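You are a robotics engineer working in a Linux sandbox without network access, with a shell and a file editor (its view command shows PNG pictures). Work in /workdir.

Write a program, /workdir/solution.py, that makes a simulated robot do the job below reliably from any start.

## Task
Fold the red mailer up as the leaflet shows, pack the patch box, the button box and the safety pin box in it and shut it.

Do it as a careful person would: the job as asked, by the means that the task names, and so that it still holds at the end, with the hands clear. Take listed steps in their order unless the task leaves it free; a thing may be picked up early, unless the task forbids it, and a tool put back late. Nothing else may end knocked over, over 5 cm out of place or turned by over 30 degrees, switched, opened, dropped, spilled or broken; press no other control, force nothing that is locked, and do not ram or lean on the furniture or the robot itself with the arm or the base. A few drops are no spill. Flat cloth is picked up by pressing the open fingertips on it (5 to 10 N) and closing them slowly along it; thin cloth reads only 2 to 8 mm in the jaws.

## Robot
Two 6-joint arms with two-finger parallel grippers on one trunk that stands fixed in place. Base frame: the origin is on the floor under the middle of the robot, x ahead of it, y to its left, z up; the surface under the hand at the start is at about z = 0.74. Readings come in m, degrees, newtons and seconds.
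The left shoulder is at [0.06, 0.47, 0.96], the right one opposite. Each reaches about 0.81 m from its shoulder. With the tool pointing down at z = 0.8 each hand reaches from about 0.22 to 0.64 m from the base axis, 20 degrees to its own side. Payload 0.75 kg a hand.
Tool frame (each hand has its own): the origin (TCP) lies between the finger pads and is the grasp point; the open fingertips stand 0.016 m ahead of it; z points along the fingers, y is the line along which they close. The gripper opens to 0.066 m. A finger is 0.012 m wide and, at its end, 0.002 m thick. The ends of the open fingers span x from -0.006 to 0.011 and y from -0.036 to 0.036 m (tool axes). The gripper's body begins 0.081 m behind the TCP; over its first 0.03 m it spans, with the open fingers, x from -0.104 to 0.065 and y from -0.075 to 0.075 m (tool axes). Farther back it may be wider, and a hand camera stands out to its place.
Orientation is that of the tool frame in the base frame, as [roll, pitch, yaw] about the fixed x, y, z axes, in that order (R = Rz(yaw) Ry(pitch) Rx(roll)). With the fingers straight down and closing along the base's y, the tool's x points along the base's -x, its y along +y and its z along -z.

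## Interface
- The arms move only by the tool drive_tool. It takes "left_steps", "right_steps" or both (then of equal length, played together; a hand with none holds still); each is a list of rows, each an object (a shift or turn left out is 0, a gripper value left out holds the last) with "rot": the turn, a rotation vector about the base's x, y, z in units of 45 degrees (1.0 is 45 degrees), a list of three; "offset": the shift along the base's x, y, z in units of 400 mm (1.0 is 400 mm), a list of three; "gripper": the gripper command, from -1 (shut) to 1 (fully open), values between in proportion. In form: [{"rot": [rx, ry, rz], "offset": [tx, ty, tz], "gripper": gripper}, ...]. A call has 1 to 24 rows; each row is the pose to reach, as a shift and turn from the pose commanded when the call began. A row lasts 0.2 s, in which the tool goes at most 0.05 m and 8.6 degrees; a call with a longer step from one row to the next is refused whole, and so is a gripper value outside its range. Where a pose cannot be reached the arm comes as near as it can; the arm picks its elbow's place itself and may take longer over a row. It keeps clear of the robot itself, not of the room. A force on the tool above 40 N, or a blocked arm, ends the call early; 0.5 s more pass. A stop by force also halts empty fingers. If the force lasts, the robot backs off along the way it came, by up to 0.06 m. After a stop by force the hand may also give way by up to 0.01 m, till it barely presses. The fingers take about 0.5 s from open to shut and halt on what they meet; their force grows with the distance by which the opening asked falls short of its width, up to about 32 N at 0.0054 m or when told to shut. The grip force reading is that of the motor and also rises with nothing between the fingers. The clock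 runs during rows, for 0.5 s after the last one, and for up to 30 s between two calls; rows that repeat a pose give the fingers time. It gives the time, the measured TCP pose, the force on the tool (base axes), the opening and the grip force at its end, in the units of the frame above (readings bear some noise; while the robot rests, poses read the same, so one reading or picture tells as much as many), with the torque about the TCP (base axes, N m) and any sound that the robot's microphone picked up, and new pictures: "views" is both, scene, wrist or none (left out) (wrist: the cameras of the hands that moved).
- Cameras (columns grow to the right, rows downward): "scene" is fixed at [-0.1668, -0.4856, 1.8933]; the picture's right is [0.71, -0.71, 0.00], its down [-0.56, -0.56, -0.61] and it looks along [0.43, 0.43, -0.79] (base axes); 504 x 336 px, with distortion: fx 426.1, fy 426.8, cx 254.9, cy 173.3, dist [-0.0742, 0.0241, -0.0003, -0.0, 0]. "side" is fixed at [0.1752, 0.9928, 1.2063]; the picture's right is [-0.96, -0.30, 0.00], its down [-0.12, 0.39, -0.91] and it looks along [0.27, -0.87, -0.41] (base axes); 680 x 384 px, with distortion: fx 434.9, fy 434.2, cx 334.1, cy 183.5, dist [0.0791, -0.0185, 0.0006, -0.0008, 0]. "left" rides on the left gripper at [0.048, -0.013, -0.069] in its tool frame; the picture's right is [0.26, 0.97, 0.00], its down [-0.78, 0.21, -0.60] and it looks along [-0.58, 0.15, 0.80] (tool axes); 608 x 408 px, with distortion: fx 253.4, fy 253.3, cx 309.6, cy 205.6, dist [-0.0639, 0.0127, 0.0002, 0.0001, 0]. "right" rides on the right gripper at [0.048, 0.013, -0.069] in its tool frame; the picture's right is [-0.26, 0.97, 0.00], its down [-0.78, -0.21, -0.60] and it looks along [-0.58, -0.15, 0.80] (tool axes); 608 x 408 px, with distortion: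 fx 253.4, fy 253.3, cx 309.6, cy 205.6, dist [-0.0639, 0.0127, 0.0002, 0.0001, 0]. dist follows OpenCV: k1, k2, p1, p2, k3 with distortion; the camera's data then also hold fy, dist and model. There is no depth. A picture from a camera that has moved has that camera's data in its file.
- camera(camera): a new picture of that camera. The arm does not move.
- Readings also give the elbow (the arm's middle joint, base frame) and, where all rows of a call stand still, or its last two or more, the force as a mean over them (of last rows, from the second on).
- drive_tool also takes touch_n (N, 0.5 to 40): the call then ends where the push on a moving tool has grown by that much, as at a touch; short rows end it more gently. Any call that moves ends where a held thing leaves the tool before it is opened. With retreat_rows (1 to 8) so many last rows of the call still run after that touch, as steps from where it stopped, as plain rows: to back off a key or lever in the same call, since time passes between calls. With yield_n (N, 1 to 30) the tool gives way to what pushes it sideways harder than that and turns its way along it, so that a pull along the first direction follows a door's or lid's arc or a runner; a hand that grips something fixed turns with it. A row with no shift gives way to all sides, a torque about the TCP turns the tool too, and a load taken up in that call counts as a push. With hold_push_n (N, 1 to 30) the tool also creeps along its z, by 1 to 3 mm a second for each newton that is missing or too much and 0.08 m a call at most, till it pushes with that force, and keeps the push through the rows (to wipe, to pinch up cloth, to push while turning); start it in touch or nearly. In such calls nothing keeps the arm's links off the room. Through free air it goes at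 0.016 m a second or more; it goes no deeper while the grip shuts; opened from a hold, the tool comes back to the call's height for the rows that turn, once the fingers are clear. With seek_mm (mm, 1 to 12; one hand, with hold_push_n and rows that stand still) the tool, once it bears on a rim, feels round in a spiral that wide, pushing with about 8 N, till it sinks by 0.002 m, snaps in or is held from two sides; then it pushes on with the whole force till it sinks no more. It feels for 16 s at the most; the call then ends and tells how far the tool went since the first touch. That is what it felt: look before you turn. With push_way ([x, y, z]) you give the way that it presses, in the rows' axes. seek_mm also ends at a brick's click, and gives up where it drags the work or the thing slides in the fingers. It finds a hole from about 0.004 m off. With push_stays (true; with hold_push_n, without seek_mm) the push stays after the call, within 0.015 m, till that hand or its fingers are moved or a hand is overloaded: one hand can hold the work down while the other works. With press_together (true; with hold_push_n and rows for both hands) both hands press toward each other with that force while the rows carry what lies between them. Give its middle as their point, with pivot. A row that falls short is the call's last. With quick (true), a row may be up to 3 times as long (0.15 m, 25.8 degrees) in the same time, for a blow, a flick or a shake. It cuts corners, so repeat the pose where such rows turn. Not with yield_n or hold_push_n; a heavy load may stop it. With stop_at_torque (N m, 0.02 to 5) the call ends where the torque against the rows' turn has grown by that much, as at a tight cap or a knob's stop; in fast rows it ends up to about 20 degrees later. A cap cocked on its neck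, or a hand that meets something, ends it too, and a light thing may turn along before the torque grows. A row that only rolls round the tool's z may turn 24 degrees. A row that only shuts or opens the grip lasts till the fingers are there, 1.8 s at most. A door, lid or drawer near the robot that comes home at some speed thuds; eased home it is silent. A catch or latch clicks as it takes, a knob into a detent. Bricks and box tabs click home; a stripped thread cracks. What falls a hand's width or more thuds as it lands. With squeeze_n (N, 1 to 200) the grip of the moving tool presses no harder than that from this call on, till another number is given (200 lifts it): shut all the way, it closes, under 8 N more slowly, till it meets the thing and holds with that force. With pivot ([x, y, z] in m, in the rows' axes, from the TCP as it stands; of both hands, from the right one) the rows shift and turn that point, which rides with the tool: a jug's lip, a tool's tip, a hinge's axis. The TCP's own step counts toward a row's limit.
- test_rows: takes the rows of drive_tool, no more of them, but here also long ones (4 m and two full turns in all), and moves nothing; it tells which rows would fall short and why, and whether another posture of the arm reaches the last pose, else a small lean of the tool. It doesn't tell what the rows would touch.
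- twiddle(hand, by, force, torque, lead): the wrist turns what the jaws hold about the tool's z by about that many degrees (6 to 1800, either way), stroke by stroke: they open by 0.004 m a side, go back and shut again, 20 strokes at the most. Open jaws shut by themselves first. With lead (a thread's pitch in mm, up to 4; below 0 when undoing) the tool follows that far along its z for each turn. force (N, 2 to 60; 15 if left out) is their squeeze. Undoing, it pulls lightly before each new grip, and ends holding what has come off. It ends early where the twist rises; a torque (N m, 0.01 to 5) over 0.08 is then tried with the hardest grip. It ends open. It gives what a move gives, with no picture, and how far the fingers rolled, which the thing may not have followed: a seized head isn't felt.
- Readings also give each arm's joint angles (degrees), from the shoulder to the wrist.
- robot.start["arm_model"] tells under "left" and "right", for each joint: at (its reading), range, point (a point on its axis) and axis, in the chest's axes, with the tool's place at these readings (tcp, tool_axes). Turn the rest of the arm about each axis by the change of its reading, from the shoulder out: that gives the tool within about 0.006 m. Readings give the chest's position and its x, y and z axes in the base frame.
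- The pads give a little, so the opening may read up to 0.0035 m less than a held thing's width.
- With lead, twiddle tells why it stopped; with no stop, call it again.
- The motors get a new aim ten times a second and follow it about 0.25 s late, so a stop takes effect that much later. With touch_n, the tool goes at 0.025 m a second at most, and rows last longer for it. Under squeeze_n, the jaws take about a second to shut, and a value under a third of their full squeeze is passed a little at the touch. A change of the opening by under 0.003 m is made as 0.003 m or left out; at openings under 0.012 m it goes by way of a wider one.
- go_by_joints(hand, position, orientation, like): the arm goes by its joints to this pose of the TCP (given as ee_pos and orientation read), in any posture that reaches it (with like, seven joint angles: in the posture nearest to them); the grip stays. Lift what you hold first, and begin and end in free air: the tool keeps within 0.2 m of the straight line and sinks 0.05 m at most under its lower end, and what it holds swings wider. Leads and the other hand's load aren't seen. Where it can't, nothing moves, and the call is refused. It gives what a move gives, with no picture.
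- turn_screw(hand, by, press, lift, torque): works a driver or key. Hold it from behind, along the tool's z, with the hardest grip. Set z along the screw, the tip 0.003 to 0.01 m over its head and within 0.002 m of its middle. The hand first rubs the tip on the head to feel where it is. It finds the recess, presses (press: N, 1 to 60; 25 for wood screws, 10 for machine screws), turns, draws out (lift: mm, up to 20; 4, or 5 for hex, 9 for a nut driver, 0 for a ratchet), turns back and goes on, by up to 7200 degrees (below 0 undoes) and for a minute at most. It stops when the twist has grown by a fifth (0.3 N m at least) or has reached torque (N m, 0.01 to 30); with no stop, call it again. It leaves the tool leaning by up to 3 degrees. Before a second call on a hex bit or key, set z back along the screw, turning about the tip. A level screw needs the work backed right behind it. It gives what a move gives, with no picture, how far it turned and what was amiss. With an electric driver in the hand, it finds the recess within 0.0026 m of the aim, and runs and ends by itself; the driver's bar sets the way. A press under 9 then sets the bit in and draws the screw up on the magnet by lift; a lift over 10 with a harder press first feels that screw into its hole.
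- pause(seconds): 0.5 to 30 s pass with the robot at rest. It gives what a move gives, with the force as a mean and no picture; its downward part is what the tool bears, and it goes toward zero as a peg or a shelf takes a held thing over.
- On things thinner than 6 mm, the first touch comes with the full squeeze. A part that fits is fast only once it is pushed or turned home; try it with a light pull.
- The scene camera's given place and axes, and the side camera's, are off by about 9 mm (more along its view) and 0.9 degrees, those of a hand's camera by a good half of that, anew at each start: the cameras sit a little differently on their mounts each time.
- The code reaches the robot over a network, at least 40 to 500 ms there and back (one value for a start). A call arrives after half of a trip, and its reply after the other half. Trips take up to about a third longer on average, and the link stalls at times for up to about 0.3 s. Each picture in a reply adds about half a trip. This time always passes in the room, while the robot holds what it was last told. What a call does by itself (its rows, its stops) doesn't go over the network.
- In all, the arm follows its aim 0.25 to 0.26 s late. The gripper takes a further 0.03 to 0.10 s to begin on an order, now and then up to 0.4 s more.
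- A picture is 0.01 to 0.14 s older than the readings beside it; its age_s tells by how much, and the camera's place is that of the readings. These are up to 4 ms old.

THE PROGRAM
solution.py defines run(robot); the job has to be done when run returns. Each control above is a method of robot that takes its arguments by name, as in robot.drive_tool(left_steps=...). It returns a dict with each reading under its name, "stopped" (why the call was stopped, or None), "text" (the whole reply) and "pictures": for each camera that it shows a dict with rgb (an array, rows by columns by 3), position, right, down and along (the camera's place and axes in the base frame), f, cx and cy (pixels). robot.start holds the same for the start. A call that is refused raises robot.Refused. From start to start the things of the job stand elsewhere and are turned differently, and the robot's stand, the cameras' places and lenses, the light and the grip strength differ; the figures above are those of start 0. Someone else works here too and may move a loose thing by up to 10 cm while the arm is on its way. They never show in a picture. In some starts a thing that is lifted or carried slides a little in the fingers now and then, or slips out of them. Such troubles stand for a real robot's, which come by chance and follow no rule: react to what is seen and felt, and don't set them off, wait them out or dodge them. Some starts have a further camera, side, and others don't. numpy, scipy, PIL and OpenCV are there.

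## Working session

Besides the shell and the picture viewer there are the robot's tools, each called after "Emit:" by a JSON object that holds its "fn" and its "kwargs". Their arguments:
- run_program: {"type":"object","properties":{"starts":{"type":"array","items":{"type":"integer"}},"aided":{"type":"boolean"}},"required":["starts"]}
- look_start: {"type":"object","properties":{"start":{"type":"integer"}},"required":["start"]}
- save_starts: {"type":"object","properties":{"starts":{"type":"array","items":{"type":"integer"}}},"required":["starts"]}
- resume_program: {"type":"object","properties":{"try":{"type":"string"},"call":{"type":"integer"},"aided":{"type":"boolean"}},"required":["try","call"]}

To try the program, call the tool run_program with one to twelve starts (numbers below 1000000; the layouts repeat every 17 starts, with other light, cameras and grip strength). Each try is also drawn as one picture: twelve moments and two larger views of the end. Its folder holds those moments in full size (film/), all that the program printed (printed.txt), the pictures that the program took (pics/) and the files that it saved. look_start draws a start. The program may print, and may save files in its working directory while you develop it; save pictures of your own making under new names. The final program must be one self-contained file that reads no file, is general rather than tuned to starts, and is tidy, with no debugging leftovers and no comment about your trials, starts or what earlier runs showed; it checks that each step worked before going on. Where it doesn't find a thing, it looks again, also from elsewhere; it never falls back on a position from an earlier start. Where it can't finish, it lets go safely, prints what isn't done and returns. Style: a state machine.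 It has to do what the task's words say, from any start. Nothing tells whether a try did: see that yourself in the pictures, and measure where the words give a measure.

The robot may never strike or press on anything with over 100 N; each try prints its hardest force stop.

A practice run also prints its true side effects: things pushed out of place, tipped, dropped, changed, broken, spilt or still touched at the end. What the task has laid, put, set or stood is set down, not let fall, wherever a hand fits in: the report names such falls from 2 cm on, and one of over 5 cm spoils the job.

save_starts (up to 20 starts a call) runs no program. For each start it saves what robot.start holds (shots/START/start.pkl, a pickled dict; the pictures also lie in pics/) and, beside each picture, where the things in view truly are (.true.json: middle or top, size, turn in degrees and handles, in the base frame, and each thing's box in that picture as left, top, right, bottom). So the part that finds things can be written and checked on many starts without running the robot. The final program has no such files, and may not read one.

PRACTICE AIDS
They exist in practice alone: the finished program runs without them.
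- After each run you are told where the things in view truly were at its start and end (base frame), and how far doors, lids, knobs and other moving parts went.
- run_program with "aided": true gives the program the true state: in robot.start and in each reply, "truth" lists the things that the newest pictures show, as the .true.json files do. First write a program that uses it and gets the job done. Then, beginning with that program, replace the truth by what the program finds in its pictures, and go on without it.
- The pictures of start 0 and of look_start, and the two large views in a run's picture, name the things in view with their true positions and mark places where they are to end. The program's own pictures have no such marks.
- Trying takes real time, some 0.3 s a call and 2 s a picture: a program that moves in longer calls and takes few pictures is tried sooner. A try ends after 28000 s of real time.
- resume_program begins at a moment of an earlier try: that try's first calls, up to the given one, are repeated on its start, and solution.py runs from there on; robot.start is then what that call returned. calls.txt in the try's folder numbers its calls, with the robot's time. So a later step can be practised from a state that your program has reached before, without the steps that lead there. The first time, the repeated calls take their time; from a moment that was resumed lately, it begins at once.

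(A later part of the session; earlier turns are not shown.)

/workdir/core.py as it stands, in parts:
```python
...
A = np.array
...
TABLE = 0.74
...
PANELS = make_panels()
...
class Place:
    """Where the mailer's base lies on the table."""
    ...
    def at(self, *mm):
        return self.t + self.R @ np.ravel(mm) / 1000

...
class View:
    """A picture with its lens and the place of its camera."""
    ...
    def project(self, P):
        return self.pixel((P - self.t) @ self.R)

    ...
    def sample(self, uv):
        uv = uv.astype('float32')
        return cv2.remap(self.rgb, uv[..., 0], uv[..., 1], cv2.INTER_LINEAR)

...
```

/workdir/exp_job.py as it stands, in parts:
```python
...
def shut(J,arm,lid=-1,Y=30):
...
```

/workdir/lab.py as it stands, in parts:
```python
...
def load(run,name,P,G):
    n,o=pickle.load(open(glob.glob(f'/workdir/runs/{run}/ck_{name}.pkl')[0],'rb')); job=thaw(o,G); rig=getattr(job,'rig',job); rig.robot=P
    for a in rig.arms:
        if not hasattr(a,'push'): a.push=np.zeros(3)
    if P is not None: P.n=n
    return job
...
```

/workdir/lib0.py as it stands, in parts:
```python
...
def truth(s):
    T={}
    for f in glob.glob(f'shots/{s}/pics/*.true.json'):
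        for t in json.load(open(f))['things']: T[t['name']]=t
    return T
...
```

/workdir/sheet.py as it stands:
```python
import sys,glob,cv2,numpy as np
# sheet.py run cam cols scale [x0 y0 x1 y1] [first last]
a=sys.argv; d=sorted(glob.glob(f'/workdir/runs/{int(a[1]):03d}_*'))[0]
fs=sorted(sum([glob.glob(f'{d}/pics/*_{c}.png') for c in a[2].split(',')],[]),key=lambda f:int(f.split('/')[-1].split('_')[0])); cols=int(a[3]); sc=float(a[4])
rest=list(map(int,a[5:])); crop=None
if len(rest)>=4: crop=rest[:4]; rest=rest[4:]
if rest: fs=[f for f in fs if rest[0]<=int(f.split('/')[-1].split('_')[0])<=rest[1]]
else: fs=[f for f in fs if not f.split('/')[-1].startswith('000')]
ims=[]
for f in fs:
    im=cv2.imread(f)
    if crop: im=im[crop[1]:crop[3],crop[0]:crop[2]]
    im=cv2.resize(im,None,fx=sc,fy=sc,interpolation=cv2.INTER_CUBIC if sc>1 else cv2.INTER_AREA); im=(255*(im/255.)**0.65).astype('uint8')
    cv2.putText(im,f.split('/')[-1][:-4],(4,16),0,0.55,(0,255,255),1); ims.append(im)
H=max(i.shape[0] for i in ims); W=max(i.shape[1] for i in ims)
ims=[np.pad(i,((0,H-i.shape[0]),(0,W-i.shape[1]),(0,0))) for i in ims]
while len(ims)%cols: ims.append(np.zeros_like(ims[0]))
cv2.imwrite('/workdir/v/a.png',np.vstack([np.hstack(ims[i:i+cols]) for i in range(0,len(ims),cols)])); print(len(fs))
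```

```bash
cd /workdir && cat runs/042_start0/out.txt | cut -c1-260; python sheet.py 42 scene 5 1.6 170 100 330 260; ls runs/042_start0/pics | tail -4
```

```text
[448]  at [-1. -2.  1.] yaw -1 tilt 0 front=90 back=90 lid=-0.8 lo=90 lt=84 rfe=90 ro=90 rt=90 lw=90 ri=90 rw=91
[452]    -1 60 [ 61.3  28.9 212.2] [ 0.8 -0.1  2.5] w=64.5 at [-0.  0.  1.] yaw -0 tilt 0 front=90 back=90 lt=84 rfe=90 ro=90 rt=90 tuck=60 lw=90 ri=90 rw=91
[454]    15 78 [ 20.   28.9 187.3] [ 4.8 -5.3  1.7] w=60.3 at [-0.  0.  1.] yaw -0 tilt 0 front=90 back=91 lid=16 lt=84 rfe=90 ro=90 rt=90 tuck=74 lw=90 ri=90 rw=91
[456]    30 95 [ -8.7  30.2 155. ] [ 3.7 -5.2  2.7] w=50.2 at [-0.  0.  1.] yaw -0 tilt 0 front=90 back=91 lid=31 lt=84 rfe=90 ro=90 rt=90 tuck=91 lw=90 ri=90 rw=91
[458]    42 112 [-13.9  30.1 136.3] [ 0.8 -2.6  1.8] w=46.9 at [-0.  0.  1.] yaw -0 tilt 0 front=90 lid=38 lt=84 rfe=90 ro=90 rt=90 tuck=110 lw=90 li=96 ri=90 rw=91
[460]    52 120 [-17.8  29.7 117.4] [-1.7 -0.6  5.2] w=44.4 at [-0.  0.  1.] yaw -0 tilt 0 front=90 lid=50 lt=84 rfe=90 ro=90 rt=90 tuck=118 lw=90 li=96 ri=90 rw=91
[462]    58 118 [-22.2  29.8 109.6] [-2.2 -1.4  6.5] w=44.7 at [-0.  0.  1.] yaw -0 tilt 0 front=90 lid=56 lt=84 rfe=90 ro=90 rt=90 tuck=116 lw=90 li=96 ri=90 rw=91
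[464]    65 112 [-27.1  29.8 101.1] [-2.2 -1.2  5.8] w=44.7 at [-0.  0.  1.] yaw -0 tilt 0 front=90 lid=64 lt=84 rfe=90 ro=90 rt=90 tuck=111 lw=90 li=96 ri=90 rw=91
[466]    press 66 [-36.8  32.   97.2] [ 4.7 -3.8  0.4] w=63.6 at [-0.  0.  1.] yaw -0 tilt 0 front=89 lid=64 lt=84 rfe=90 ro=90 rt=90 tuck=106 lw=90 li=96 ri=90 rw=91
[468]    press 75 [-46.   31.2  89.7] [-2.3  4.6  3.3] w=66.0 at [-0.  0.  1.] yaw -0 tilt 0 front=89 lid=74 lt=84 rfe=90 ro=90 rt=90 tuck=102 lw=90 li=96 ri=90 rw=91
[470]    press 84 [-48.4  31.   81.4] [-2.4  4.2  2.2] w=66.0 at [-0.  0.  1.] yaw -0 tilt 0 front=89 lid=84 lt=84 rfe=90 ro=90 rt=90 tuck=95 lw=90 li=96 ri=90 rw=91
[472]    press 91 [-49.1  30.9  76.2] [-1.3  4.7  3.1] w=66.0 at [-0.  0.  1.] yaw -0 tilt 0 front=89 lid=90 lt=84 rfe=90 ro=90 rt=90 tuck=89 lw=90 li=96 ri=90 rw=91
[474]  at [-0.  0.  1.] yaw -0 tilt 0 front=89 back=91 lid=91 lo=90 lt=84 ro=90 rt=90 tuck=89 lw=90 li=96 ri=90 rw=91
[476]    free [-49.3  30.4 189.2] [ 0.8 -0.2 -2.2] w=66.0 at [-0.  0.  1.] yaw -0 tilt 0 front=89 back=91 lid=91 lo=90 lt=84 ro=90 rt=90 tuck=88 lw=90 li=96 ri=90 rw=91
[478]  at [-1.  0.  1.] yaw -0 tilt 0 front=89 back=91 lid=91 lo=90 lt=84 ro=90 rt=90 tuck=88 lw=90 li=96 ri=90 rw=91
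[480]  at [-1.  0.  1.] yaw -0 tilt 0 front=89 back=91 lid=91 lo=90 lt=84 ro=90 rt=90 tuck=88 lw=90 li=96 ri=90 rw=91
[481]  at [-1.  0.  1.] yaw -0 tilt 0 front=89 back=91 lid=91 lo=90 lt=84 ro=90 rt=90 tuck=88 li=96 ri=90 rw=91
CHECKPOINT P call 481
real time 91 s
15
553_side.json
553_side.png
554_left.json
554_left.png
```

View /workdir/v/a.png

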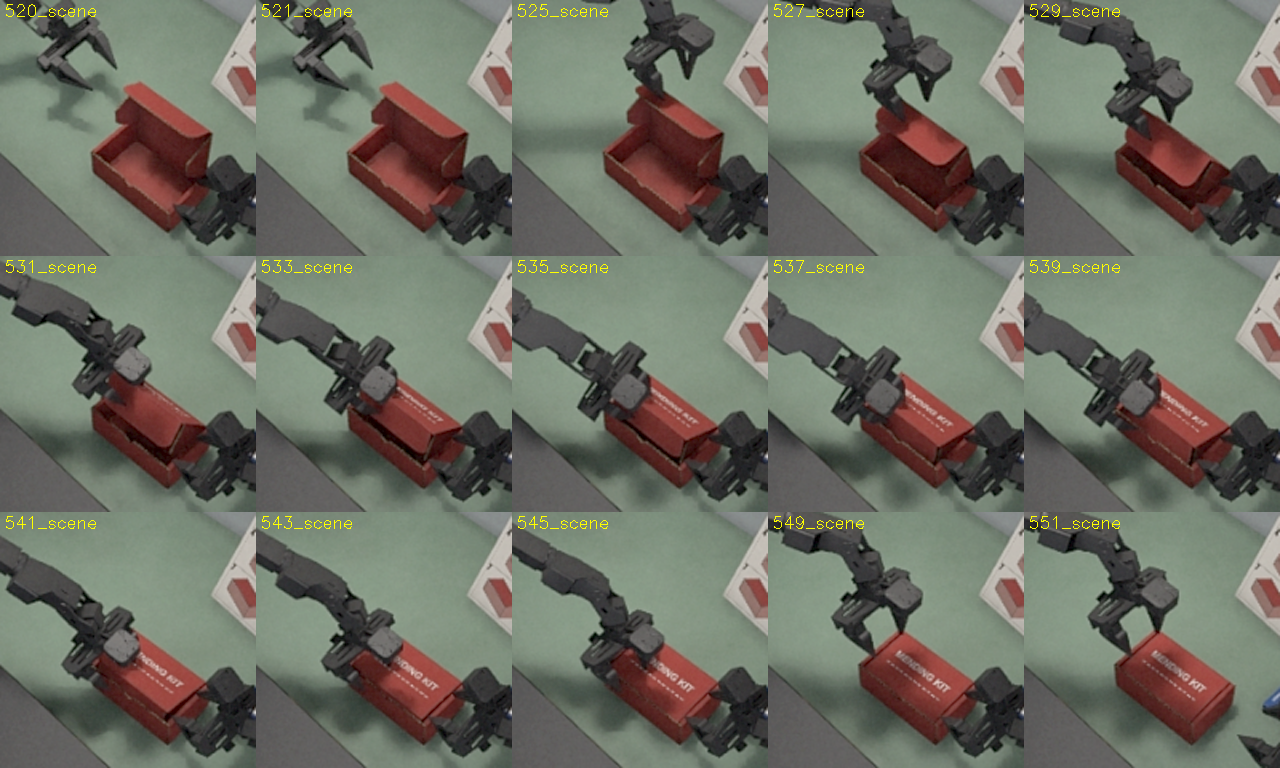

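```bash
cd /workdir
cat lib0.py; python - <<'E'
import pickle,lib0,numpy as np
for s in range(17):
    S=pickle.load(open(f'shots/{s}/start.pkl','rb')); T=lib0.truth(s); p=S['pictures']['scene']
    m=T['red mailer']; l=T.get('mailer leaflet',{})
    print(s,np.round(p['position'],2),np.round(p['along'],2),int(p['f']),p['rgb'].shape[:2],'side' in S['pictures'],'M',m['centre'][:2],m['yaw']+90,'L',l.get('centre'),l.get('yaw'),l.get('size'))
print(T.keys()); print(T['mailer leaflet']); print(T['patch box'])
E
```

```text
import json,glob,pickle,numpy as np,cv2
def truth(s):
    T={}
    for f in glob.glob(f'shots/{s}/pics/*.true.json'):
        for t in json.load(open(f))['things']: T[t['name']]=t
    return T
def mframe(T):
    m=T['red mailer']; c=np.array(m['centre'])
    a=np.array(T['red mailer left outer wall']['pivot'])-np.array(T['red mailer right inner wall']['pivot'])
    a=a/np.linalg.norm(a); Y=a; X=np.cross(Y,[0,0,1]); R=np.array([X,Y,[0,0,1]]).T
    return c,R
def project(p,P):
    R=np.array([p['right'],p['down'],p['along']]); Q=(P-np.array(p['position']))@R.T
    x=Q[...,0]/Q[...,2]; y=Q[...,1]/Q[...,2]; k1,k2,p1,p2,k3=p['dist']; r2=x*x+y*y; g=1+k1*r2+k2*r2**2+k3*r2**3
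    xd=x*g+2*p1*x*y+p2*(r2+2*x*x); yd=y*g+p1*(r2+2*y*y)+2*p2*x*y
    return np.stack([p['f']*xd+p['cx'],p['fy']*yd+p['cy']],-1)
0 [-0.17 -0.49  1.89] [ 0.43  0.43 -0.79] 426 (336, 504) True M [0.361, 0.286] 16.0 L None None None
1 [0.57 0.92 1.5 ] [-0.22 -0.67 -0.71] 343 (336, 504) True M [0.37, 0.355] 11.0 L None None None
2 [0.13 0.76 1.56] [ 0.25 -0.64 -0.72] 348 (336, 504) True M [0.365, 0.25] -10.0 L None None None
3 [-0.13  1.14  1.59] [ 0.46 -0.65 -0.61] 426 (336, 504) True M [0.415, 0.36] 7.0 L None None None
4 [ 0.16 -0.32  1.63] [ 0.34  0.52 -0.78] 414 (336, 504) True M [0.417, 0.328] 2.0 L None None None
5 [-0.1   0.75  1.95] [ 0.37 -0.45 -0.81] 426 (336, 504) True M [0.37, 0.303] 1.0 L None None None
6 [ 0.01 -0.3   1.66] [ 0.47  0.36 -0.8 ] 400 (336, 504) True M [0.418, 0.246] 4.0 L None None None
7 [ 0.11 -0.38  1.66] [ 0.37  0.46 -0.81] 402 (336, 504) True M [0.415, 0.293] 5.0 L None None None
8 [0.05 0.88 1.39] [ 0.39 -0.67 -0.64] 406 (336, 504) True M [0.378, 0.315] 7.0 L [0.715, -0.118, 0.873] -94.0 [0.42, 0.193, 0.265]
9 [0.01 0.82 1.4 ] [ 0.45 -0.65 -0.62] 371 (336, 504) True M [0.377, 0.286] 6.0 L None None None
10 [-0.1  -0.72  1.71] [ 0.43  0.61 -0.67] 426 (336, 504) True M [0.422, 0.262] 5.0 L None None None
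11 [0.14 0.85 1.46] [ 0.28 -0.69 -0.66] 349 (336, 504) True M [0.377, 0.277] 5.0 L None None None
12 [0.52 0.84 1.53] [-0.12 -0.66 -0.75] 329 (336, 504) True M [0.419, 0.298] 4.0 L None None None
13 [ 0.11 -0.37  1.61] [ 0.4   0.52 -0.75] 403 (336, 504) True M [0.425, 0.293] 13.0 L None None None
14 [-0.17 -0.71  2.22] [ 0.38  0.49 -0.78] 426 (336, 504) True M [0.422, 0.334] 4.0 L None None None
15 [-0.23  1.    2.21] [ 0.36 -0.52 -0.77] 426 (336, 504) True M [0.379, 0.264] -10.0 L None None None
16 [-0.08 -0.7   2.31] [ 0.33  0.47 -0.82] 426 (336, 504) True M [0.41, 0.291] -6.0 L None None None
dict_keys(['red mailer', 'patch box', 'red mailer inside', 'button box', 'safety pin box', 'red mailer right inner wall', 'red mailer front wall', 'red mailer right wall top', 'red mailer left front ear', 'red mailer left outer wall', 'red mailer right front ear', 'red mailer right outer wall', 'red mailer left wall top', 'red mailer back wall', 'red mailer left back ear', 'red mailer left inner wall'])Traceback (most recent call last):
  File "<stdin>", line 6, in <module>
KeyError: 'mailer leaflet'
```

```bash
cd /workdir && python - <<'E'
import pickle,lib0,numpy as np,cv2
from core import *
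ims=[]
for s in range(17):
    S=pickle.load(open(f'shots/{s}/start.pkl','rb')); v=View(S['pictures']['scene'])
    xs=np.arange(.95,.10,-.003); ys=np.arange(.8,-.55,-.003); P=np.stack(np.broadcast_arrays(xs[:,None],ys[None],TABLE),-1)
    im=v.sample(v.project(P)); im=(255*(im/255)**.6).astype('uint8')[...,::-1].copy()
    px=lambda p:(int((.8-p[1])/.003),int((.95-p[0])/.003))
    for pl,c in ((Place(.44,.165,29),(255,255,0)),(Place(.38,.01,0),(0,255,255))):
        for k,pp in PANELS.items():
            if c[0]==0 and k in('lid','tuck','lw','rw','back','front','lbe','rbe','lfe','rfe'): continue
            cv2.polylines(im,[A([px(pl.at(*(u*1000),0)) for u in pp[3]])],True,c,1)
    cv2.putText(im,str(s),(5,20),0,.7,(255,255,255),2); ims.append(im)
ims+=[ims[0]*0]*3
cv2.imwrite('v/a.png',np.vstack([np.hstack(ims[i:i+4]) for i in range(0,20,4)]))
E
```

```text
(no output)
```

View /workdir/v/a.png

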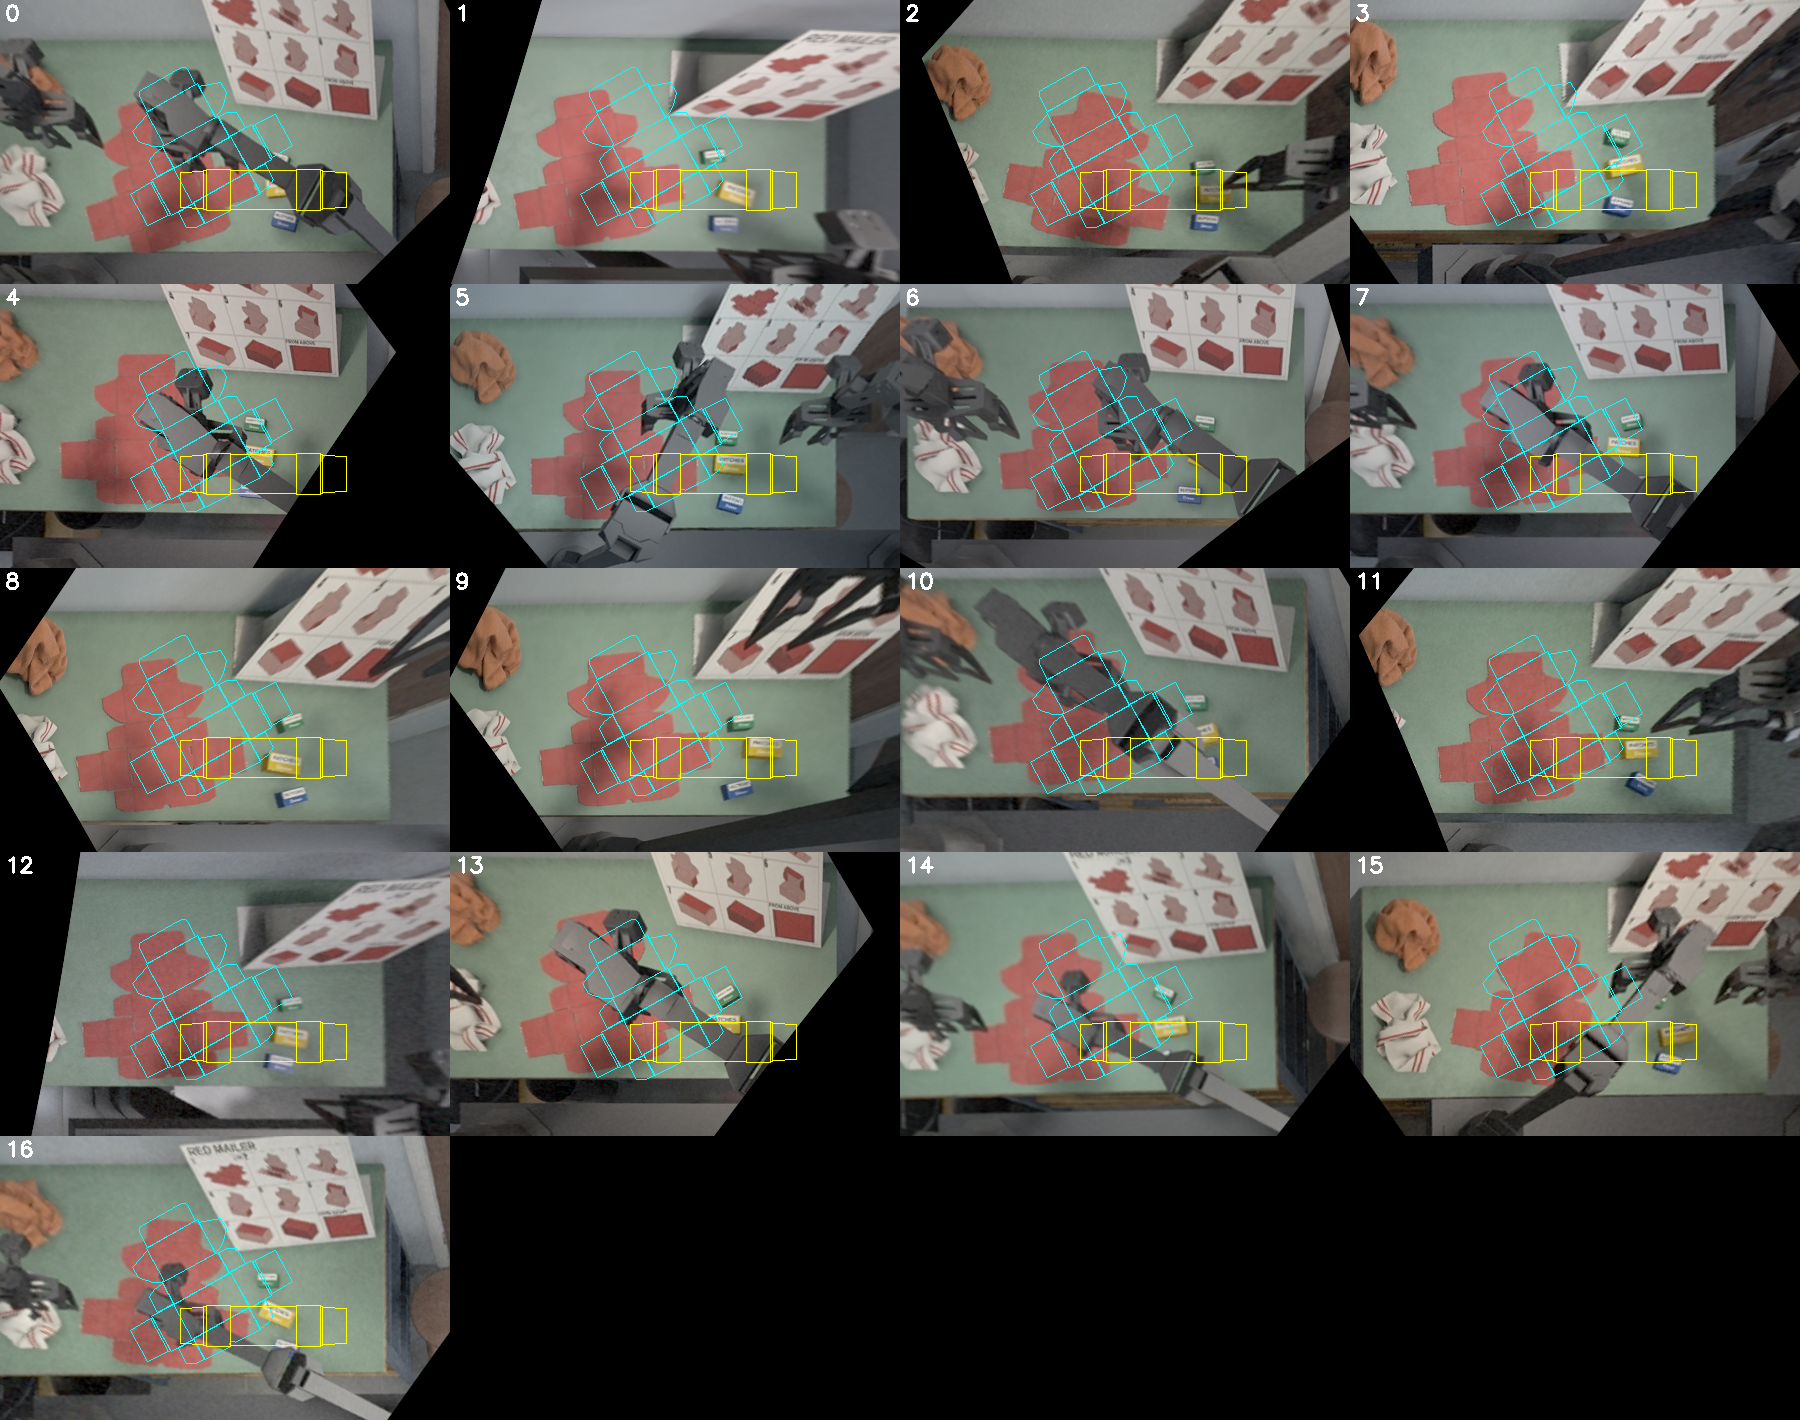

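```bash
cd /workdir && ls runs/015_start0/pics | tr '\n' ' ' | sed 's/[0-9]*_[a-z]*.json//g' | cut -c1-600; echo; for r in 034 037 040 042; do ls runs/${r}_start0/pics | grep -e left.png -e right.png | tr '\n' ' '; echo; done; sed -n '/^def body/,$p' runs/007_start0/solution.py | head -30;  sed -n '/^def body/,$p' runs/015_start0/solution.py | head -30; python - <<'E'
import cv2,numpy as np
ims=[cv2.imread(f'shots/{s}/pics/000_right.png') for s in (1,4,8,12)]
cv2.imwrite('v/a.png',np.vstack([np.hstack(ims[:2]),np.hstack(ims[2:])]))
E
```

```text
 091_right.png  133_left.png  141_left.png  142_scene.png 

278_left.png 281_left.png 283_left.png 286_left.png 290_left.png 292_left.png 294_left.png 297_left.png 
360_left.png 366_left.png 369_left.png 
381_left.png 393_right.png 395_right.png 397_right.png 400_right.png 402_right.png 405_right.png 407_right.png 410_right.png 446_right.png 449_right.png 
547_left.png 554_left.png 
def body(P):
    rig=Rig(P); L,Rr=rig.arms; pl=truth_place(P)
    for a in rig.arms: print(a.find_fingers(View(P.start['pictures'][a.side])))
    rng=np.random.default_rng(0)
    for arm in rig.arms:
        if arm is Rr: rig.go(L,A([.33,.42,1.0]),lean(0,0,0))
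        k=0
        while k<8:
            c=pl.at(30,0 if arm is L else -100,0)
            eye=c+A([rng.uniform(-.12,.05),rng.uniform(-.15,.12) if arm is L else rng.uniform(-.3,-.05),rng.uniform(.2,.33)])
            p,R=aim_camera(arm,eye,c,rng.uniform(-60,60)+(-20 if arm is L else 50)); q=arm.solve(p,R)
            if q is None or q[4]<25 or abs(q[5])>120 or q[1]>62: continue
            k+=1; rig.go(arm,p,R); e0=err(arm); rig.settle(arm); f=sight(arm,rig.look(arm),pl,0); print(e0,err(arm),f and f['hits'])
    t=time.time(); pl2,=calibrate(rig.arms,[pl]); print(time.time()-t,pl2.x,pl2.y,pl2.yaw,pl.x,pl.y,pl.yaw)
    for a in rig.arms:
        print(a.offsets,a.shift*1000,(a.lens_t-a.lens_given[1])*1000)
        for q,i,f,root in a.sights:
            t,R=a.camera(q); Rc=pl2.R@f['R'].T; tc=pl2.t-Rc@f['t']; print('  ',(tc+Rc@a.tip_t-a.tip(q)[0])*1000,np.degrees(rotv(Rc@R.T)))
    rig.place=pl2; lab.save(rig,'cal') if P.n>20 and 'Mock' not in str(P._r) else 0
import time
def body(P):
    rig=lab.load('007_start0','cal',P,globals()); L,R=rig.arms
    for a in rig.arms: a.trim=np.zeros(6)
    J=Job(rig); pl=J.place
    rig.jump(L,A([.33,.42,1.0]),aim(0,0))
    boxes=[((.476,-.035),72,.04,(.51,-.305)),((.398,-.048),96,.052,(.51,-.23)),((.298,-.054),75,.046,(.51,-.155))]
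    first=True
    for (x,y),az,w,(x1,y1) in boxes:
        R0=aim(az,15); R1=aim(0,15)
        if first: rig.jump(R,A([x,y,.82]),R0)
        rig.go(R,A([x,y,.79]),R0,OPEN); rig.settle(R); first=False
        rig.go(R,A([x,y,.745]),step=.012); rig.go(R,grip=0,squeeze_n=10); rig.go(R); print('grip',R.width)
        rig.move({R:[(A([x,y,.79]),None,None),(A([x1,y1,.79]),R1,None)]}); rig.go(R,A([x1,y1,.7445]),step=.01); rig.go(R,grip=w+.014); rig.go(R,A([x1,y1,.79]))
    rig.go(R,A([.35,-.25,.95]),aim(40,10))
    rig.jump(L,*J.pose((0,0,50),0,0)[:2]); rig.go(L,*J.pose((0,0,12),0,0,grip=OPEN)); rig.settle(L); J.truth('before drag','left')
    lab.save(J,'p')
    rig.go(L,*J.pose((0,0,-1),0,0,grip=OPEN),step=.005); print(J.where(L),L.force)
    goal=Place(.415,.14,35)
    for s in (.33,.66,1):
        J.place=Place(pl.x+(goal.x-pl.x)*s,pl.y+(goal.y-pl.y)*s,pl.yaw+(goal.yaw-pl.yaw)*min(1,s*1.3))
        rig.go(L,*J.pose((0,0,-1),0,0,grip=OPEN),step=.01,turn=2); print(J.where(L),L.force,err(L)); J.truth('drag')
    rig.go(L,*J.pose((-20,0,200),0,10,grip=OPEN)); J.truth('dragged','left',place=True); P.camera(camera='scene')
    lab.save(J,'A')
```

View /workdir/v/a.png

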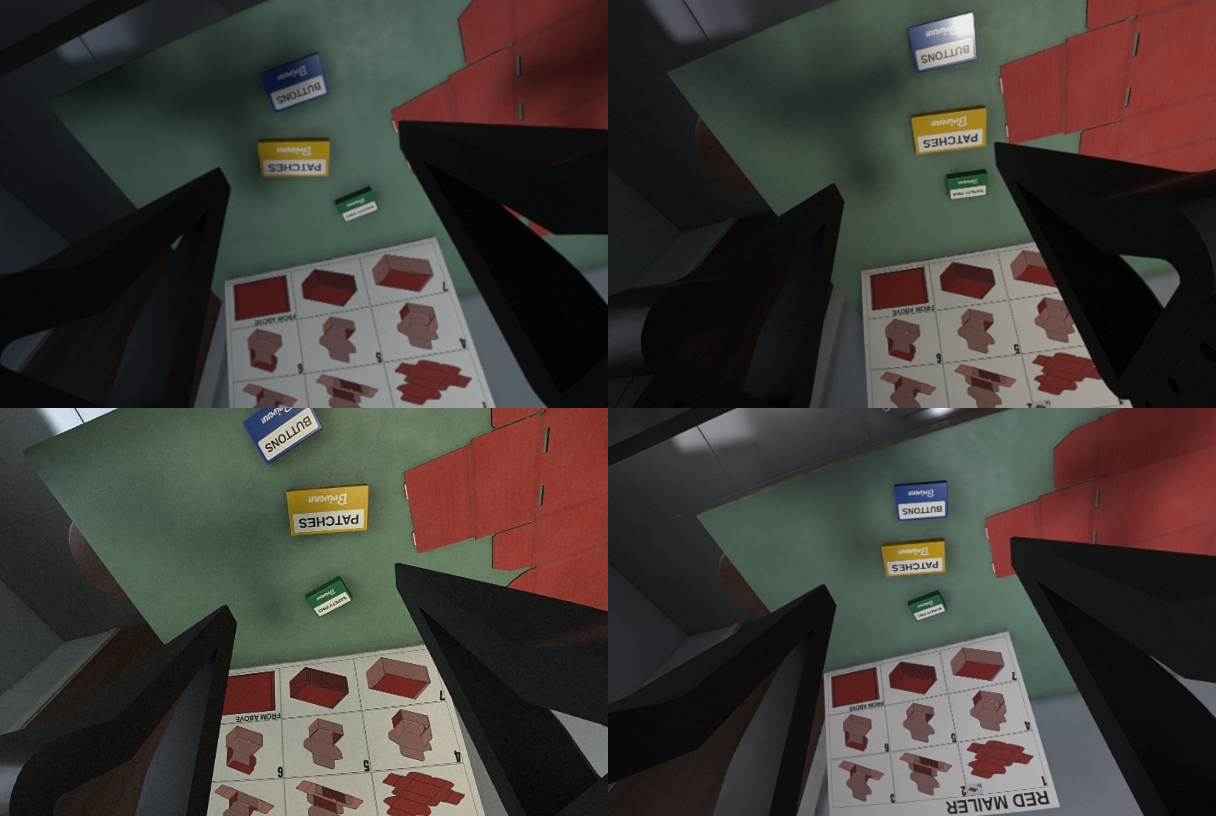

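```bash
cd /workdir && python - <<'E'
import cv2,numpy as np
fs=['034_start0/pics/278_left','034_start0/pics/286_left','034_start0/pics/297_left','037_start0/pics/369_left','040_start0/pics/410_right','042_start0/pics/554_left']
ims=[(255*(cv2.imread(f'runs/{f}.png')/255)**.7).astype('uint8') for f in fs]
cv2.imwrite('v/a.png',np.vstack([np.hstack(ims[:3]),np.hstack(ims[3:])]))
E
```

```text
(no output)
```

View /workdir/v/a.png

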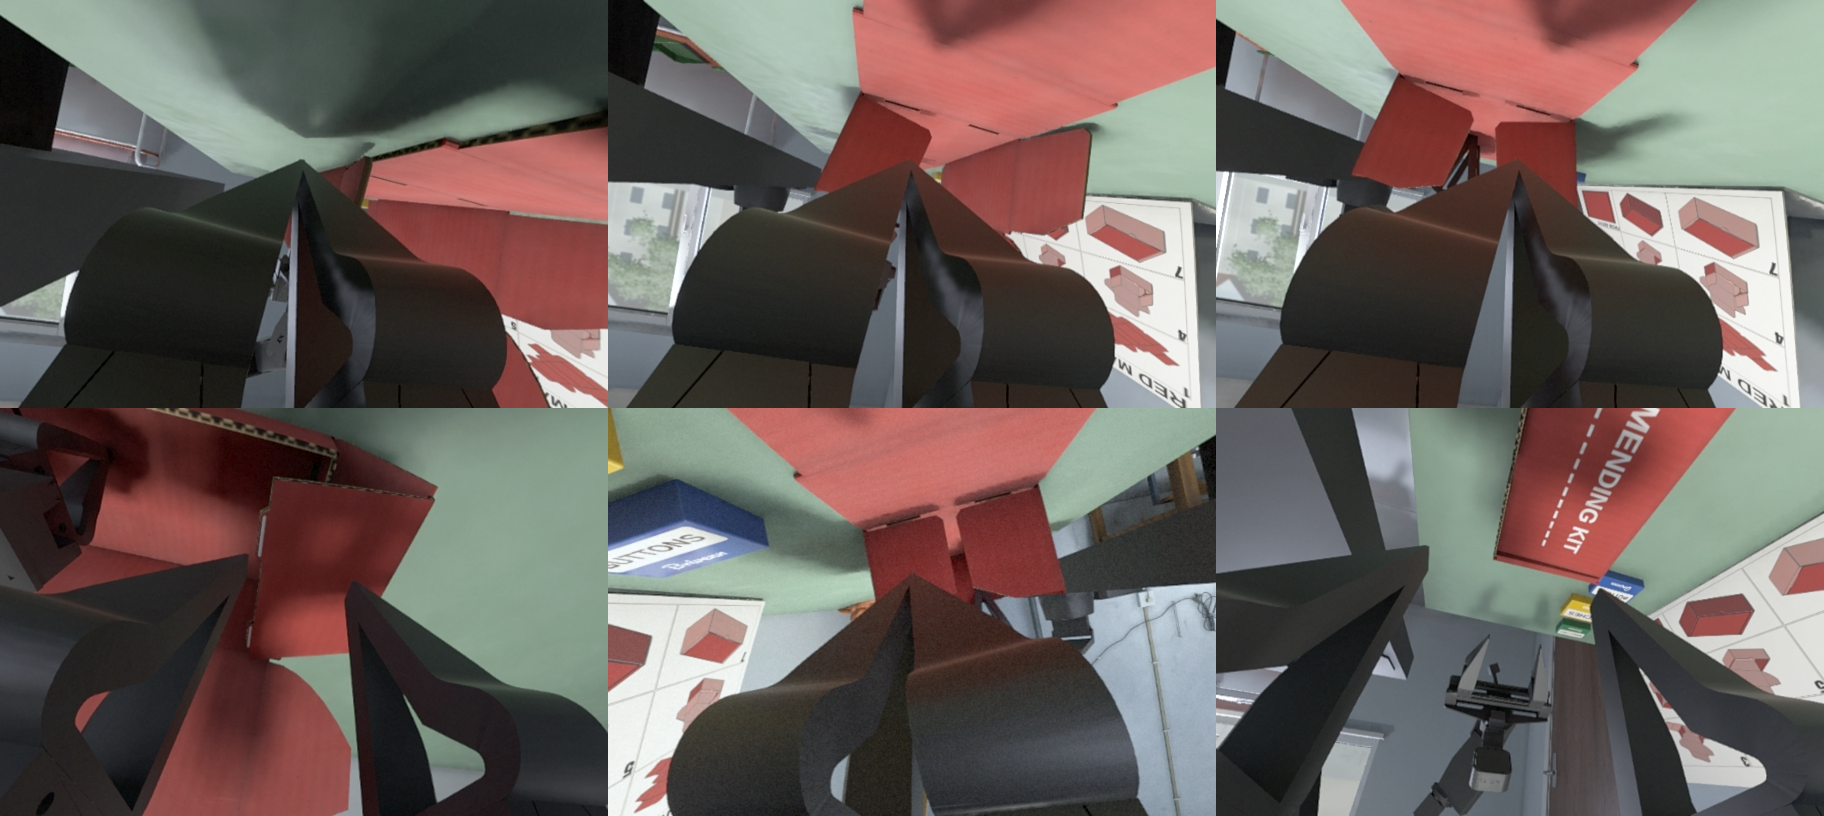

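```bash
cd /workdir && for r in 028 034 037 040; do echo "## $r"; sed -n '/^def body/,$p' runs/${r}_start0/solution.py | cut -c1-420; done; grep -v '^\s*$' runs/040_start0/out.txt | cut -c1-175 | sed 's/ tilt 0//; s/front=/f=/; s/back=/b=/' | tail -42
```

```text
## 028
def body(P):
    J=lab.load('024_start0','A',P,globals()); rig=J.rig; L,R=rig.arms
    def show(tag,cam=None,**k): J.truth('   %s %s %s'%(tag,J.where(L,True),J.place.R.T@L.force),cam,**k)
    rig.go(L,*J.pose((200,160,60),-90,10,-90,OPEN,True)); J.truth('','scene')
    lever(J,L,'lw',(200,151),90,-90,-22,38,wait=2)
    J.truth('','scene',place=True,lw=30)
    lab.save(J,'B')
    def at(p,az,tilt): return J.pose(p,az,tilt,-90,OPEN,True)
    rig.go(L,*J.pose((190,130,110),-90,0,-90,OPEN)); P0=at((195,175,90),-90,58); rig.jump(L,*P0[:2],flipped(L,P0)); print(L.q)
    rig.move({L:[at((198,165,20),-90,60),at((198,160,5),-90,60),at((198,135,5),-90,61),at((198,125,28),-90,62),at((198,104,42),-90,62)]},step=.01); show('bend','scene')
    rig.move({L:[at((190,150,25),-90,62),at((162,150,8),-95,62)]}); rig.move({L:[at((158,100,4),-95,62)]},step=.008); show('under','scene',lw=38)
    rig.move({L:[at((157,97,16),-95,68)]},step=.006); show('up','scene',back=7)
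    def fork(th,Y=72,tilt=78): return carried(J,'back',at((156,Y,-3),-95,tilt),back=th)
    rig.move({L:[fork(16,72,72)]},step=.006); show('in','scene',back=16)
    if not lab.DRY and J.angles['back']<8: return
    for th in (40,70,98):
        rig.move({L:[fork(t,72,min(72+t/4,88)) for t in (th-15,th)]},step=.015); show('fork %d'%th,'scene',back=th)
    P.pause(seconds=4)
    rig.move({L:[fork(80,72,88),fork(60,72,88),fork(50,72,86),fork(50,175,86)]}); show('out','scene',back=55,lid=5)
    lab.save(J,'C')
    def at(p,az,tilt): return J.pose(p,az,tilt,-90,0)
    rig.move({L:[at((150,165,70),-110,65),at((135,90,45),-135,62),at(on('back',(118,50,-9),back=55),-145,64)]}); show('behind','scene')
    for th,az,tilt,Y in ((90,-160,55,30),(110,-165,50,20),(130,-170,45,20),(145,-170,42,20),(157,-170,42,20)):
        rig.go(L,*at(on('back',(118,Y,-4),back=th),az,tilt),step=.012); show('back %d'%th,'scene',back=th,lid=min(5,(100-th)*1.3))
    P.pause(seconds=8); show('held','side')
    rig.move({L:[at(on('back',(112,20,-6),back=th),-160,tilt) for th,tilt in ((140,45),(120,52),(100,58),(80,62))]}); show('released','scene',back=88,lid=-40)
    J.truth('','side'); lab.save(J,'D')
## 034
def body(P):
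    J=lab.load('032_start0','E',P,globals()); rig=J.rig; L,R=rig.arms; J.angles.update(back=84,lid=7,lw=0,front=87,lfe=-11,rfe=-11,lbe=-12,rbe=-12)
    J.truth('','scene',place=True); unhold(J,R,150); rig.go(R,A([.3,-.25,.95]),aim(30,10))
    def grab(z,g): return J.pose((-61,35,z),0,0,90,g)
    rig.move({L:[grab(100,.03),grab(55,.03)]}); rig.move({L:[grab(55,0),grab(59,0)]}); J.truth('grabbed %s'%L.force,'scene'); way=[]
    for J.place in (Place(.41,.165,17),Place(.38,.15,5),Place(.38,.08,0),Place(.38,.01,0)): way.append(grab(59,0))
    rig.move({L:way},step=.012,turn=3); J.truth('%s'%L.force); rig.move({L:[grab(55,0),grab(55,.03),grab(130,.03)]}); J.truth('moved','scene',place=True)
    rig.go(L,*J.pose((-80,200,140),0,0,90,0)); rig.jump(L,*J.pose((-70,230,110),-90,50,0)[:2]); rig.jump(R,*J.pose((-60,-150,160),0,0,180)[:2]); print(L.q,R.q)
    stand_on(J,R,-75); lab.save(J,'F')
    ear(J,L,'front'); J.truth('','scene'); rig.go(L,*J.pose((20,230,90),-90,56,0))
    ear(J,L,'back'); J.truth('','scene'); J.truth('','side'); lab.save(J,'G')
## 037
def body(P):
    J=lab.load('034_start0','G',P,globals()); rig=J.rig; L,R=rig.arms
    lid_back(J,L); print(L.q); rig.go(L,*J.pose((-20,210,140),-90,60)); nudge(J,L,'front'); lab.save(J,'G2')
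    side_wall(J,L,X=-25,lean=7); lab.save(J,'I')
## 040
def body(P):
    J=lab.load('039_start0','I',P,globals()); rig=J.rig; L,R=rig.arms; J.truth('',place=True,lid=-13)
    rig.go(L,*J.pose((-25,110,170),-90,0,-90,.04)); pinch_wall(J,L); unhold(J,R,140); J.truth('','scene',place=True)
    rig.go(R,*J.pose((-40,-170,170),0,0,180)); rig.jump(R,*J.pose((-80,-190,90),95,56)[:2]); print(R.q)
    ear(J,R,'front'); ear(J,R,'back'); lab.save(J,'K')
    side_wall(J,R,X=-25,lean=7); lab.save(J,'L')
hold [-26.7  95.1  49.8] [ 1.1 -1.4 16. ] 0.0086
[325]  at [0. 0. 2.] yaw -0 f=88 b=88 lid=-13 lfe=90 lo=90 lt=83 rfe=-11 tuck=0.7 li=98 rw=1.2
[  23.7   19.2  134.6   83.5   52.9 -149.1]
[329]    behind [ -89.7 -133.2   13.4] [-1.4 -2.1  1.1] at [0. 0. 2.] yaw -0 f=88 lfe=90 lbe=90 lo=90 lt=83 rfe=-11 li=98
[331]    swept [ -21.3 -101.2   14.9] [-3.  -2.9  2.4] at [0. 0. 2.] yaw -0 f=88 lfe=90 lo=90 lt=83 rfe=85 rbe=-12 li=98
[333]    folded [-39.  -65.6  14.9] [-0.7 -2.2  3.4] at [0. 0. 1.] yaw -0 f=88 b=88 lfe=90 lbe=90 lo=90 lt=83 rfe=153 rbe=-12 li=98
[336]    free [ -25.  -169.4   54.9] [ 2.   1.7 -2.6] at [0. 0. 1.] yaw -0 f=88 lfe=90 lbe=90 lo=90 lt=83 rfe=90 rbe=-12 li=98
[338]    behind [  88.5 -132.    14.9] [-4.8 -2.   4.2] at [0. 0. 1.] yaw -0 f=88 lfe=90 lo=90 lt=83 rbe=-12 li=98 rw=1.2
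[340]    swept [ 22.4 -99.7  16.7] [ 3.1  0.1 -2.4] at [-1.  0.  2.] yaw -0 f=88 lfe=90 lo=90 lt=83 rfe=90 rbe=88 li=98 rw=1.2
[342]    folded [ 39.2 -64.1  15.2] [-3.1 -3.3  2.3] at [0. 0. 2.] yaw -0 f=88 b=88 lfe=90 lbe=90 lo=90 lt=83 rfe=90 rbe=151 li=98 rw=1.2
[345]    free [  23.2 -170.    55. ] [ 3.2  1.7 -3. ] at [0. 0. 1.] yaw -0 f=88 lfe=90 lo=90 lt=83 rfe=90 rbe=89 li=98 rw=1.2
CHECKPOINT K call 345
[351]    down [  -1.  -250.4   -0. ] [ 3.5  2.2 20.4] w=64.2 at [0. 0. 2.] yaw -0 f=88 lfe=90 lo=90 lt=83 rfe=90 rbe=89 li=97
[352]    shut [  -1.3 -247.9    0.3] [-2.  -5.7 18.7] w=60.5 at [0. 0. 2.] yaw -0 f=88 lfe=90 lo=90 lt=83 rfe=90 rbe=89 li=97
[353]    lift [  -1.2 -185.3    7.9] [-6.5 -7.5 20.4] w=60.3 at [0. 0. 2.] yaw -0 f=88 lfe=90 lo=90 lt=83 rfe=91 rbe=89 li=97 ri=34
[356]    free [  -0.9 -175.6   34.7] [-0.8 -0.6 -2.5] w=66.0 at [0. 0. 2.] yaw -0 f=88 lfe=90 lo=90 lt=83 rfe=90 rbe=89 rt=-1.1 li=97 ri=12
[357]    levered [  -0.8 -207.5   43.3] [-0.8 -0.6 -2.5] w=66.0 at [0. 0. 2.] yaw -0 f=88 lfe=90 lo=90 lt=83 rfe=90 rbe=89 rt=-1.1 li=97 ri=12
[ 17.5  15.9 132.8  76.8  41.7 -52.1]
[362]    pinch [ -25.3 -213.4   42.4] [-0.2  4.1 -3.2] w=2.0 at [0. 0. 2.] yaw -0 f=88 b=88 lfe=90 lo=90 lt=83 rfe=90 ro=6 rt=7 li=97 ri=27
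[364]    up [-24.9 -94.3 132.5] [-2.9 -5.7 -1. ] w=2.0 at [-0. -1.  3.] yaw -0 tilt 1 f=88 lfe=90 lo=90 lt=84 rfe=90 rbe=89 ro=86 li=96 ri=12 rw=1.2
[367]    free [ -26.7 -194.8  145.8] [-0.4  0.  -1.7] w=29.9 at [0. 0. 1.] yaw -0 f=88 b=88 lid=-13 lfe=90 lo=90 lt=84 rt=-0.9 li=96 ri=13 rw=1.2
CHECKPOINT H call 368
[370]    roll 50 12 [ -24.6 -192.8   80.3] [-2.2 -1.8  2. ] w=65.8 at [0. 0. 1.] yaw -0 f=88 b=88 lfe=90 lo=90 lt=84 rfe=90 ro=49 li=96 ri=15
[371]    roll 70 25 [ -25.8 -142.4  102.4] [-0.6 -1.3 -2.6] w=65.8 at [0. 0. 2.] yaw -0 f=88 lfe=90 lo=90 lt=84 rfe=90 rbe=89 ro=72 rt=2.0 li=96 ri=18 rw=1.2
[372]    roll 86 50 [-23.9 -91.8  95.9] [-2.5 -3.4  1.4] w=65.8 at [0. 0. 2.] yaw -0 f=88 lfe=90 lo=90 lt=84 rfe=90 rbe=90 ro=90 rt=11 li=96 ri=30 rw=1.2
[373]    roll 90 70 [-23.8 -77.   85.3] [-0.7 -4.2  1.5] w=65.8 at [0. 0. 1.] yaw -0 f=88 lfe=90 lo=90 lt=84 rfe=90 rbe=90 ro=90 rt=27 li=96 ri=41 rw=1.2
[374]    roll 90 92 [-23.6 -73.6  71.9] [-2.6 -4.1  2.9] w=65.8 at [0. 0. 1.] yaw -0 f=88 lfe=90 lo=90 lt=84 rfe=90 rbe=90 ro=90 rt=42 li=96 ri=46 rw=1.2
[375]    roll 90 120 [-24.1 -72.6  47. ] [-2.3 -3.2  3.6] w=62.9 at [0. 0. 1.] yaw -0 f=88 b=88 lfe=90 lo=90 lt=84 rfe=90 rbe=90 ro=90 rt=68 li=96 ri=47
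[376]    roll 90 145 [-25.1 -77.9  27.2] [-2.6 -3.1  2.2] w=45.5 at [0. 0. 1.] yaw -0 f=88 b=88 lfe=90 lo=90 lt=84 rfe=89 rbe=89 ro=89 rt=95 li=96 ri=47
[377]    roll 90 160 [-24.5 -83.   22.3] [-1.9 -2.5  1.9] w=31.9 at [0. 0. 1.] yaw -0 f=88 b=88 lfe=90 lo=90 lt=84 rfe=90 rbe=90 ro=90 rt=99 li=96 ri=58
[379]    squeeze [-24.3 -93.1  25.1] [ 4.3  8.3 -1.6] w=8.1 at [0. 1. 1.] yaw -0 f=88 lfe=90 lo=90 lt=85 rfe=90 rbe=90 ro=90 rt=72 li=96 ri=108
[380]  at [0. 1. 1.] yaw -0 f=88 b=88 lfe=90 lo=90 lt=85 rfe=90 ro=90 rt=72 li=96 ri=108
[381]    eased [-24.5 -93.2  25.1] [ 4.2  8.1 -3.6] w=9.0 at [0. 1. 2.] yaw -0 f=88 b=88 lfe=90 lo=90 lt=85 rfe=90 ro=90 rt=72 li=96 ri=108
   [382] heard: click, click
[382]    down [-23.2 -93.   19.2] [-0.6  0.5  6.6] w=9.5 at [0. 1. 1.] yaw -0 f=89 b=89 lfe=90 lo=90 lt=85 rfe=90 ro=90 rt=80 li=96 ri=100
[383]  at [0. 1. 1.] yaw -0 f=89 b=89 lfe=90 lo=90 lt=85 rfe=90 ro=90 rt=80 li=96 ri=100
[384]    open [-25.  -95.9  13.5] [0.5 0.3 1.5] w=24.2 at [0. 1. 1.] yaw -0 f=89 b=89 lfe=90 lo=90 lt=85 rfe=90 ro=90 rt=80 li=96 ri=99
[386]    off [-26.1 -91.4  99.7] [-0.8 -1.3 -2.3] w=40.3 at [0. 1. 1.] yaw -0 f=89 lfe=90 lo=90 lt=85 rfe=90 ro=90 rt=80 li=96 ri=99 rw=1.2
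[388]    home [-25.1 -92.9  75.3] [ 2.8  3.8 25.9] at [0. 1. 1.] yaw -0 f=89 lfe=90 lo=90 lt=85 rfe=90 ro=90 rt=90 li=96 ri=90 rw=1.2
[390]  at [0. 1. 1.] yaw -0 f=89 lfe=90 lo=90 lt=85 rfe=90 ro=90 rt=90 li=96 ri=90 rw=1.2
CHECKPOINT L call 390
real time 267 s
```

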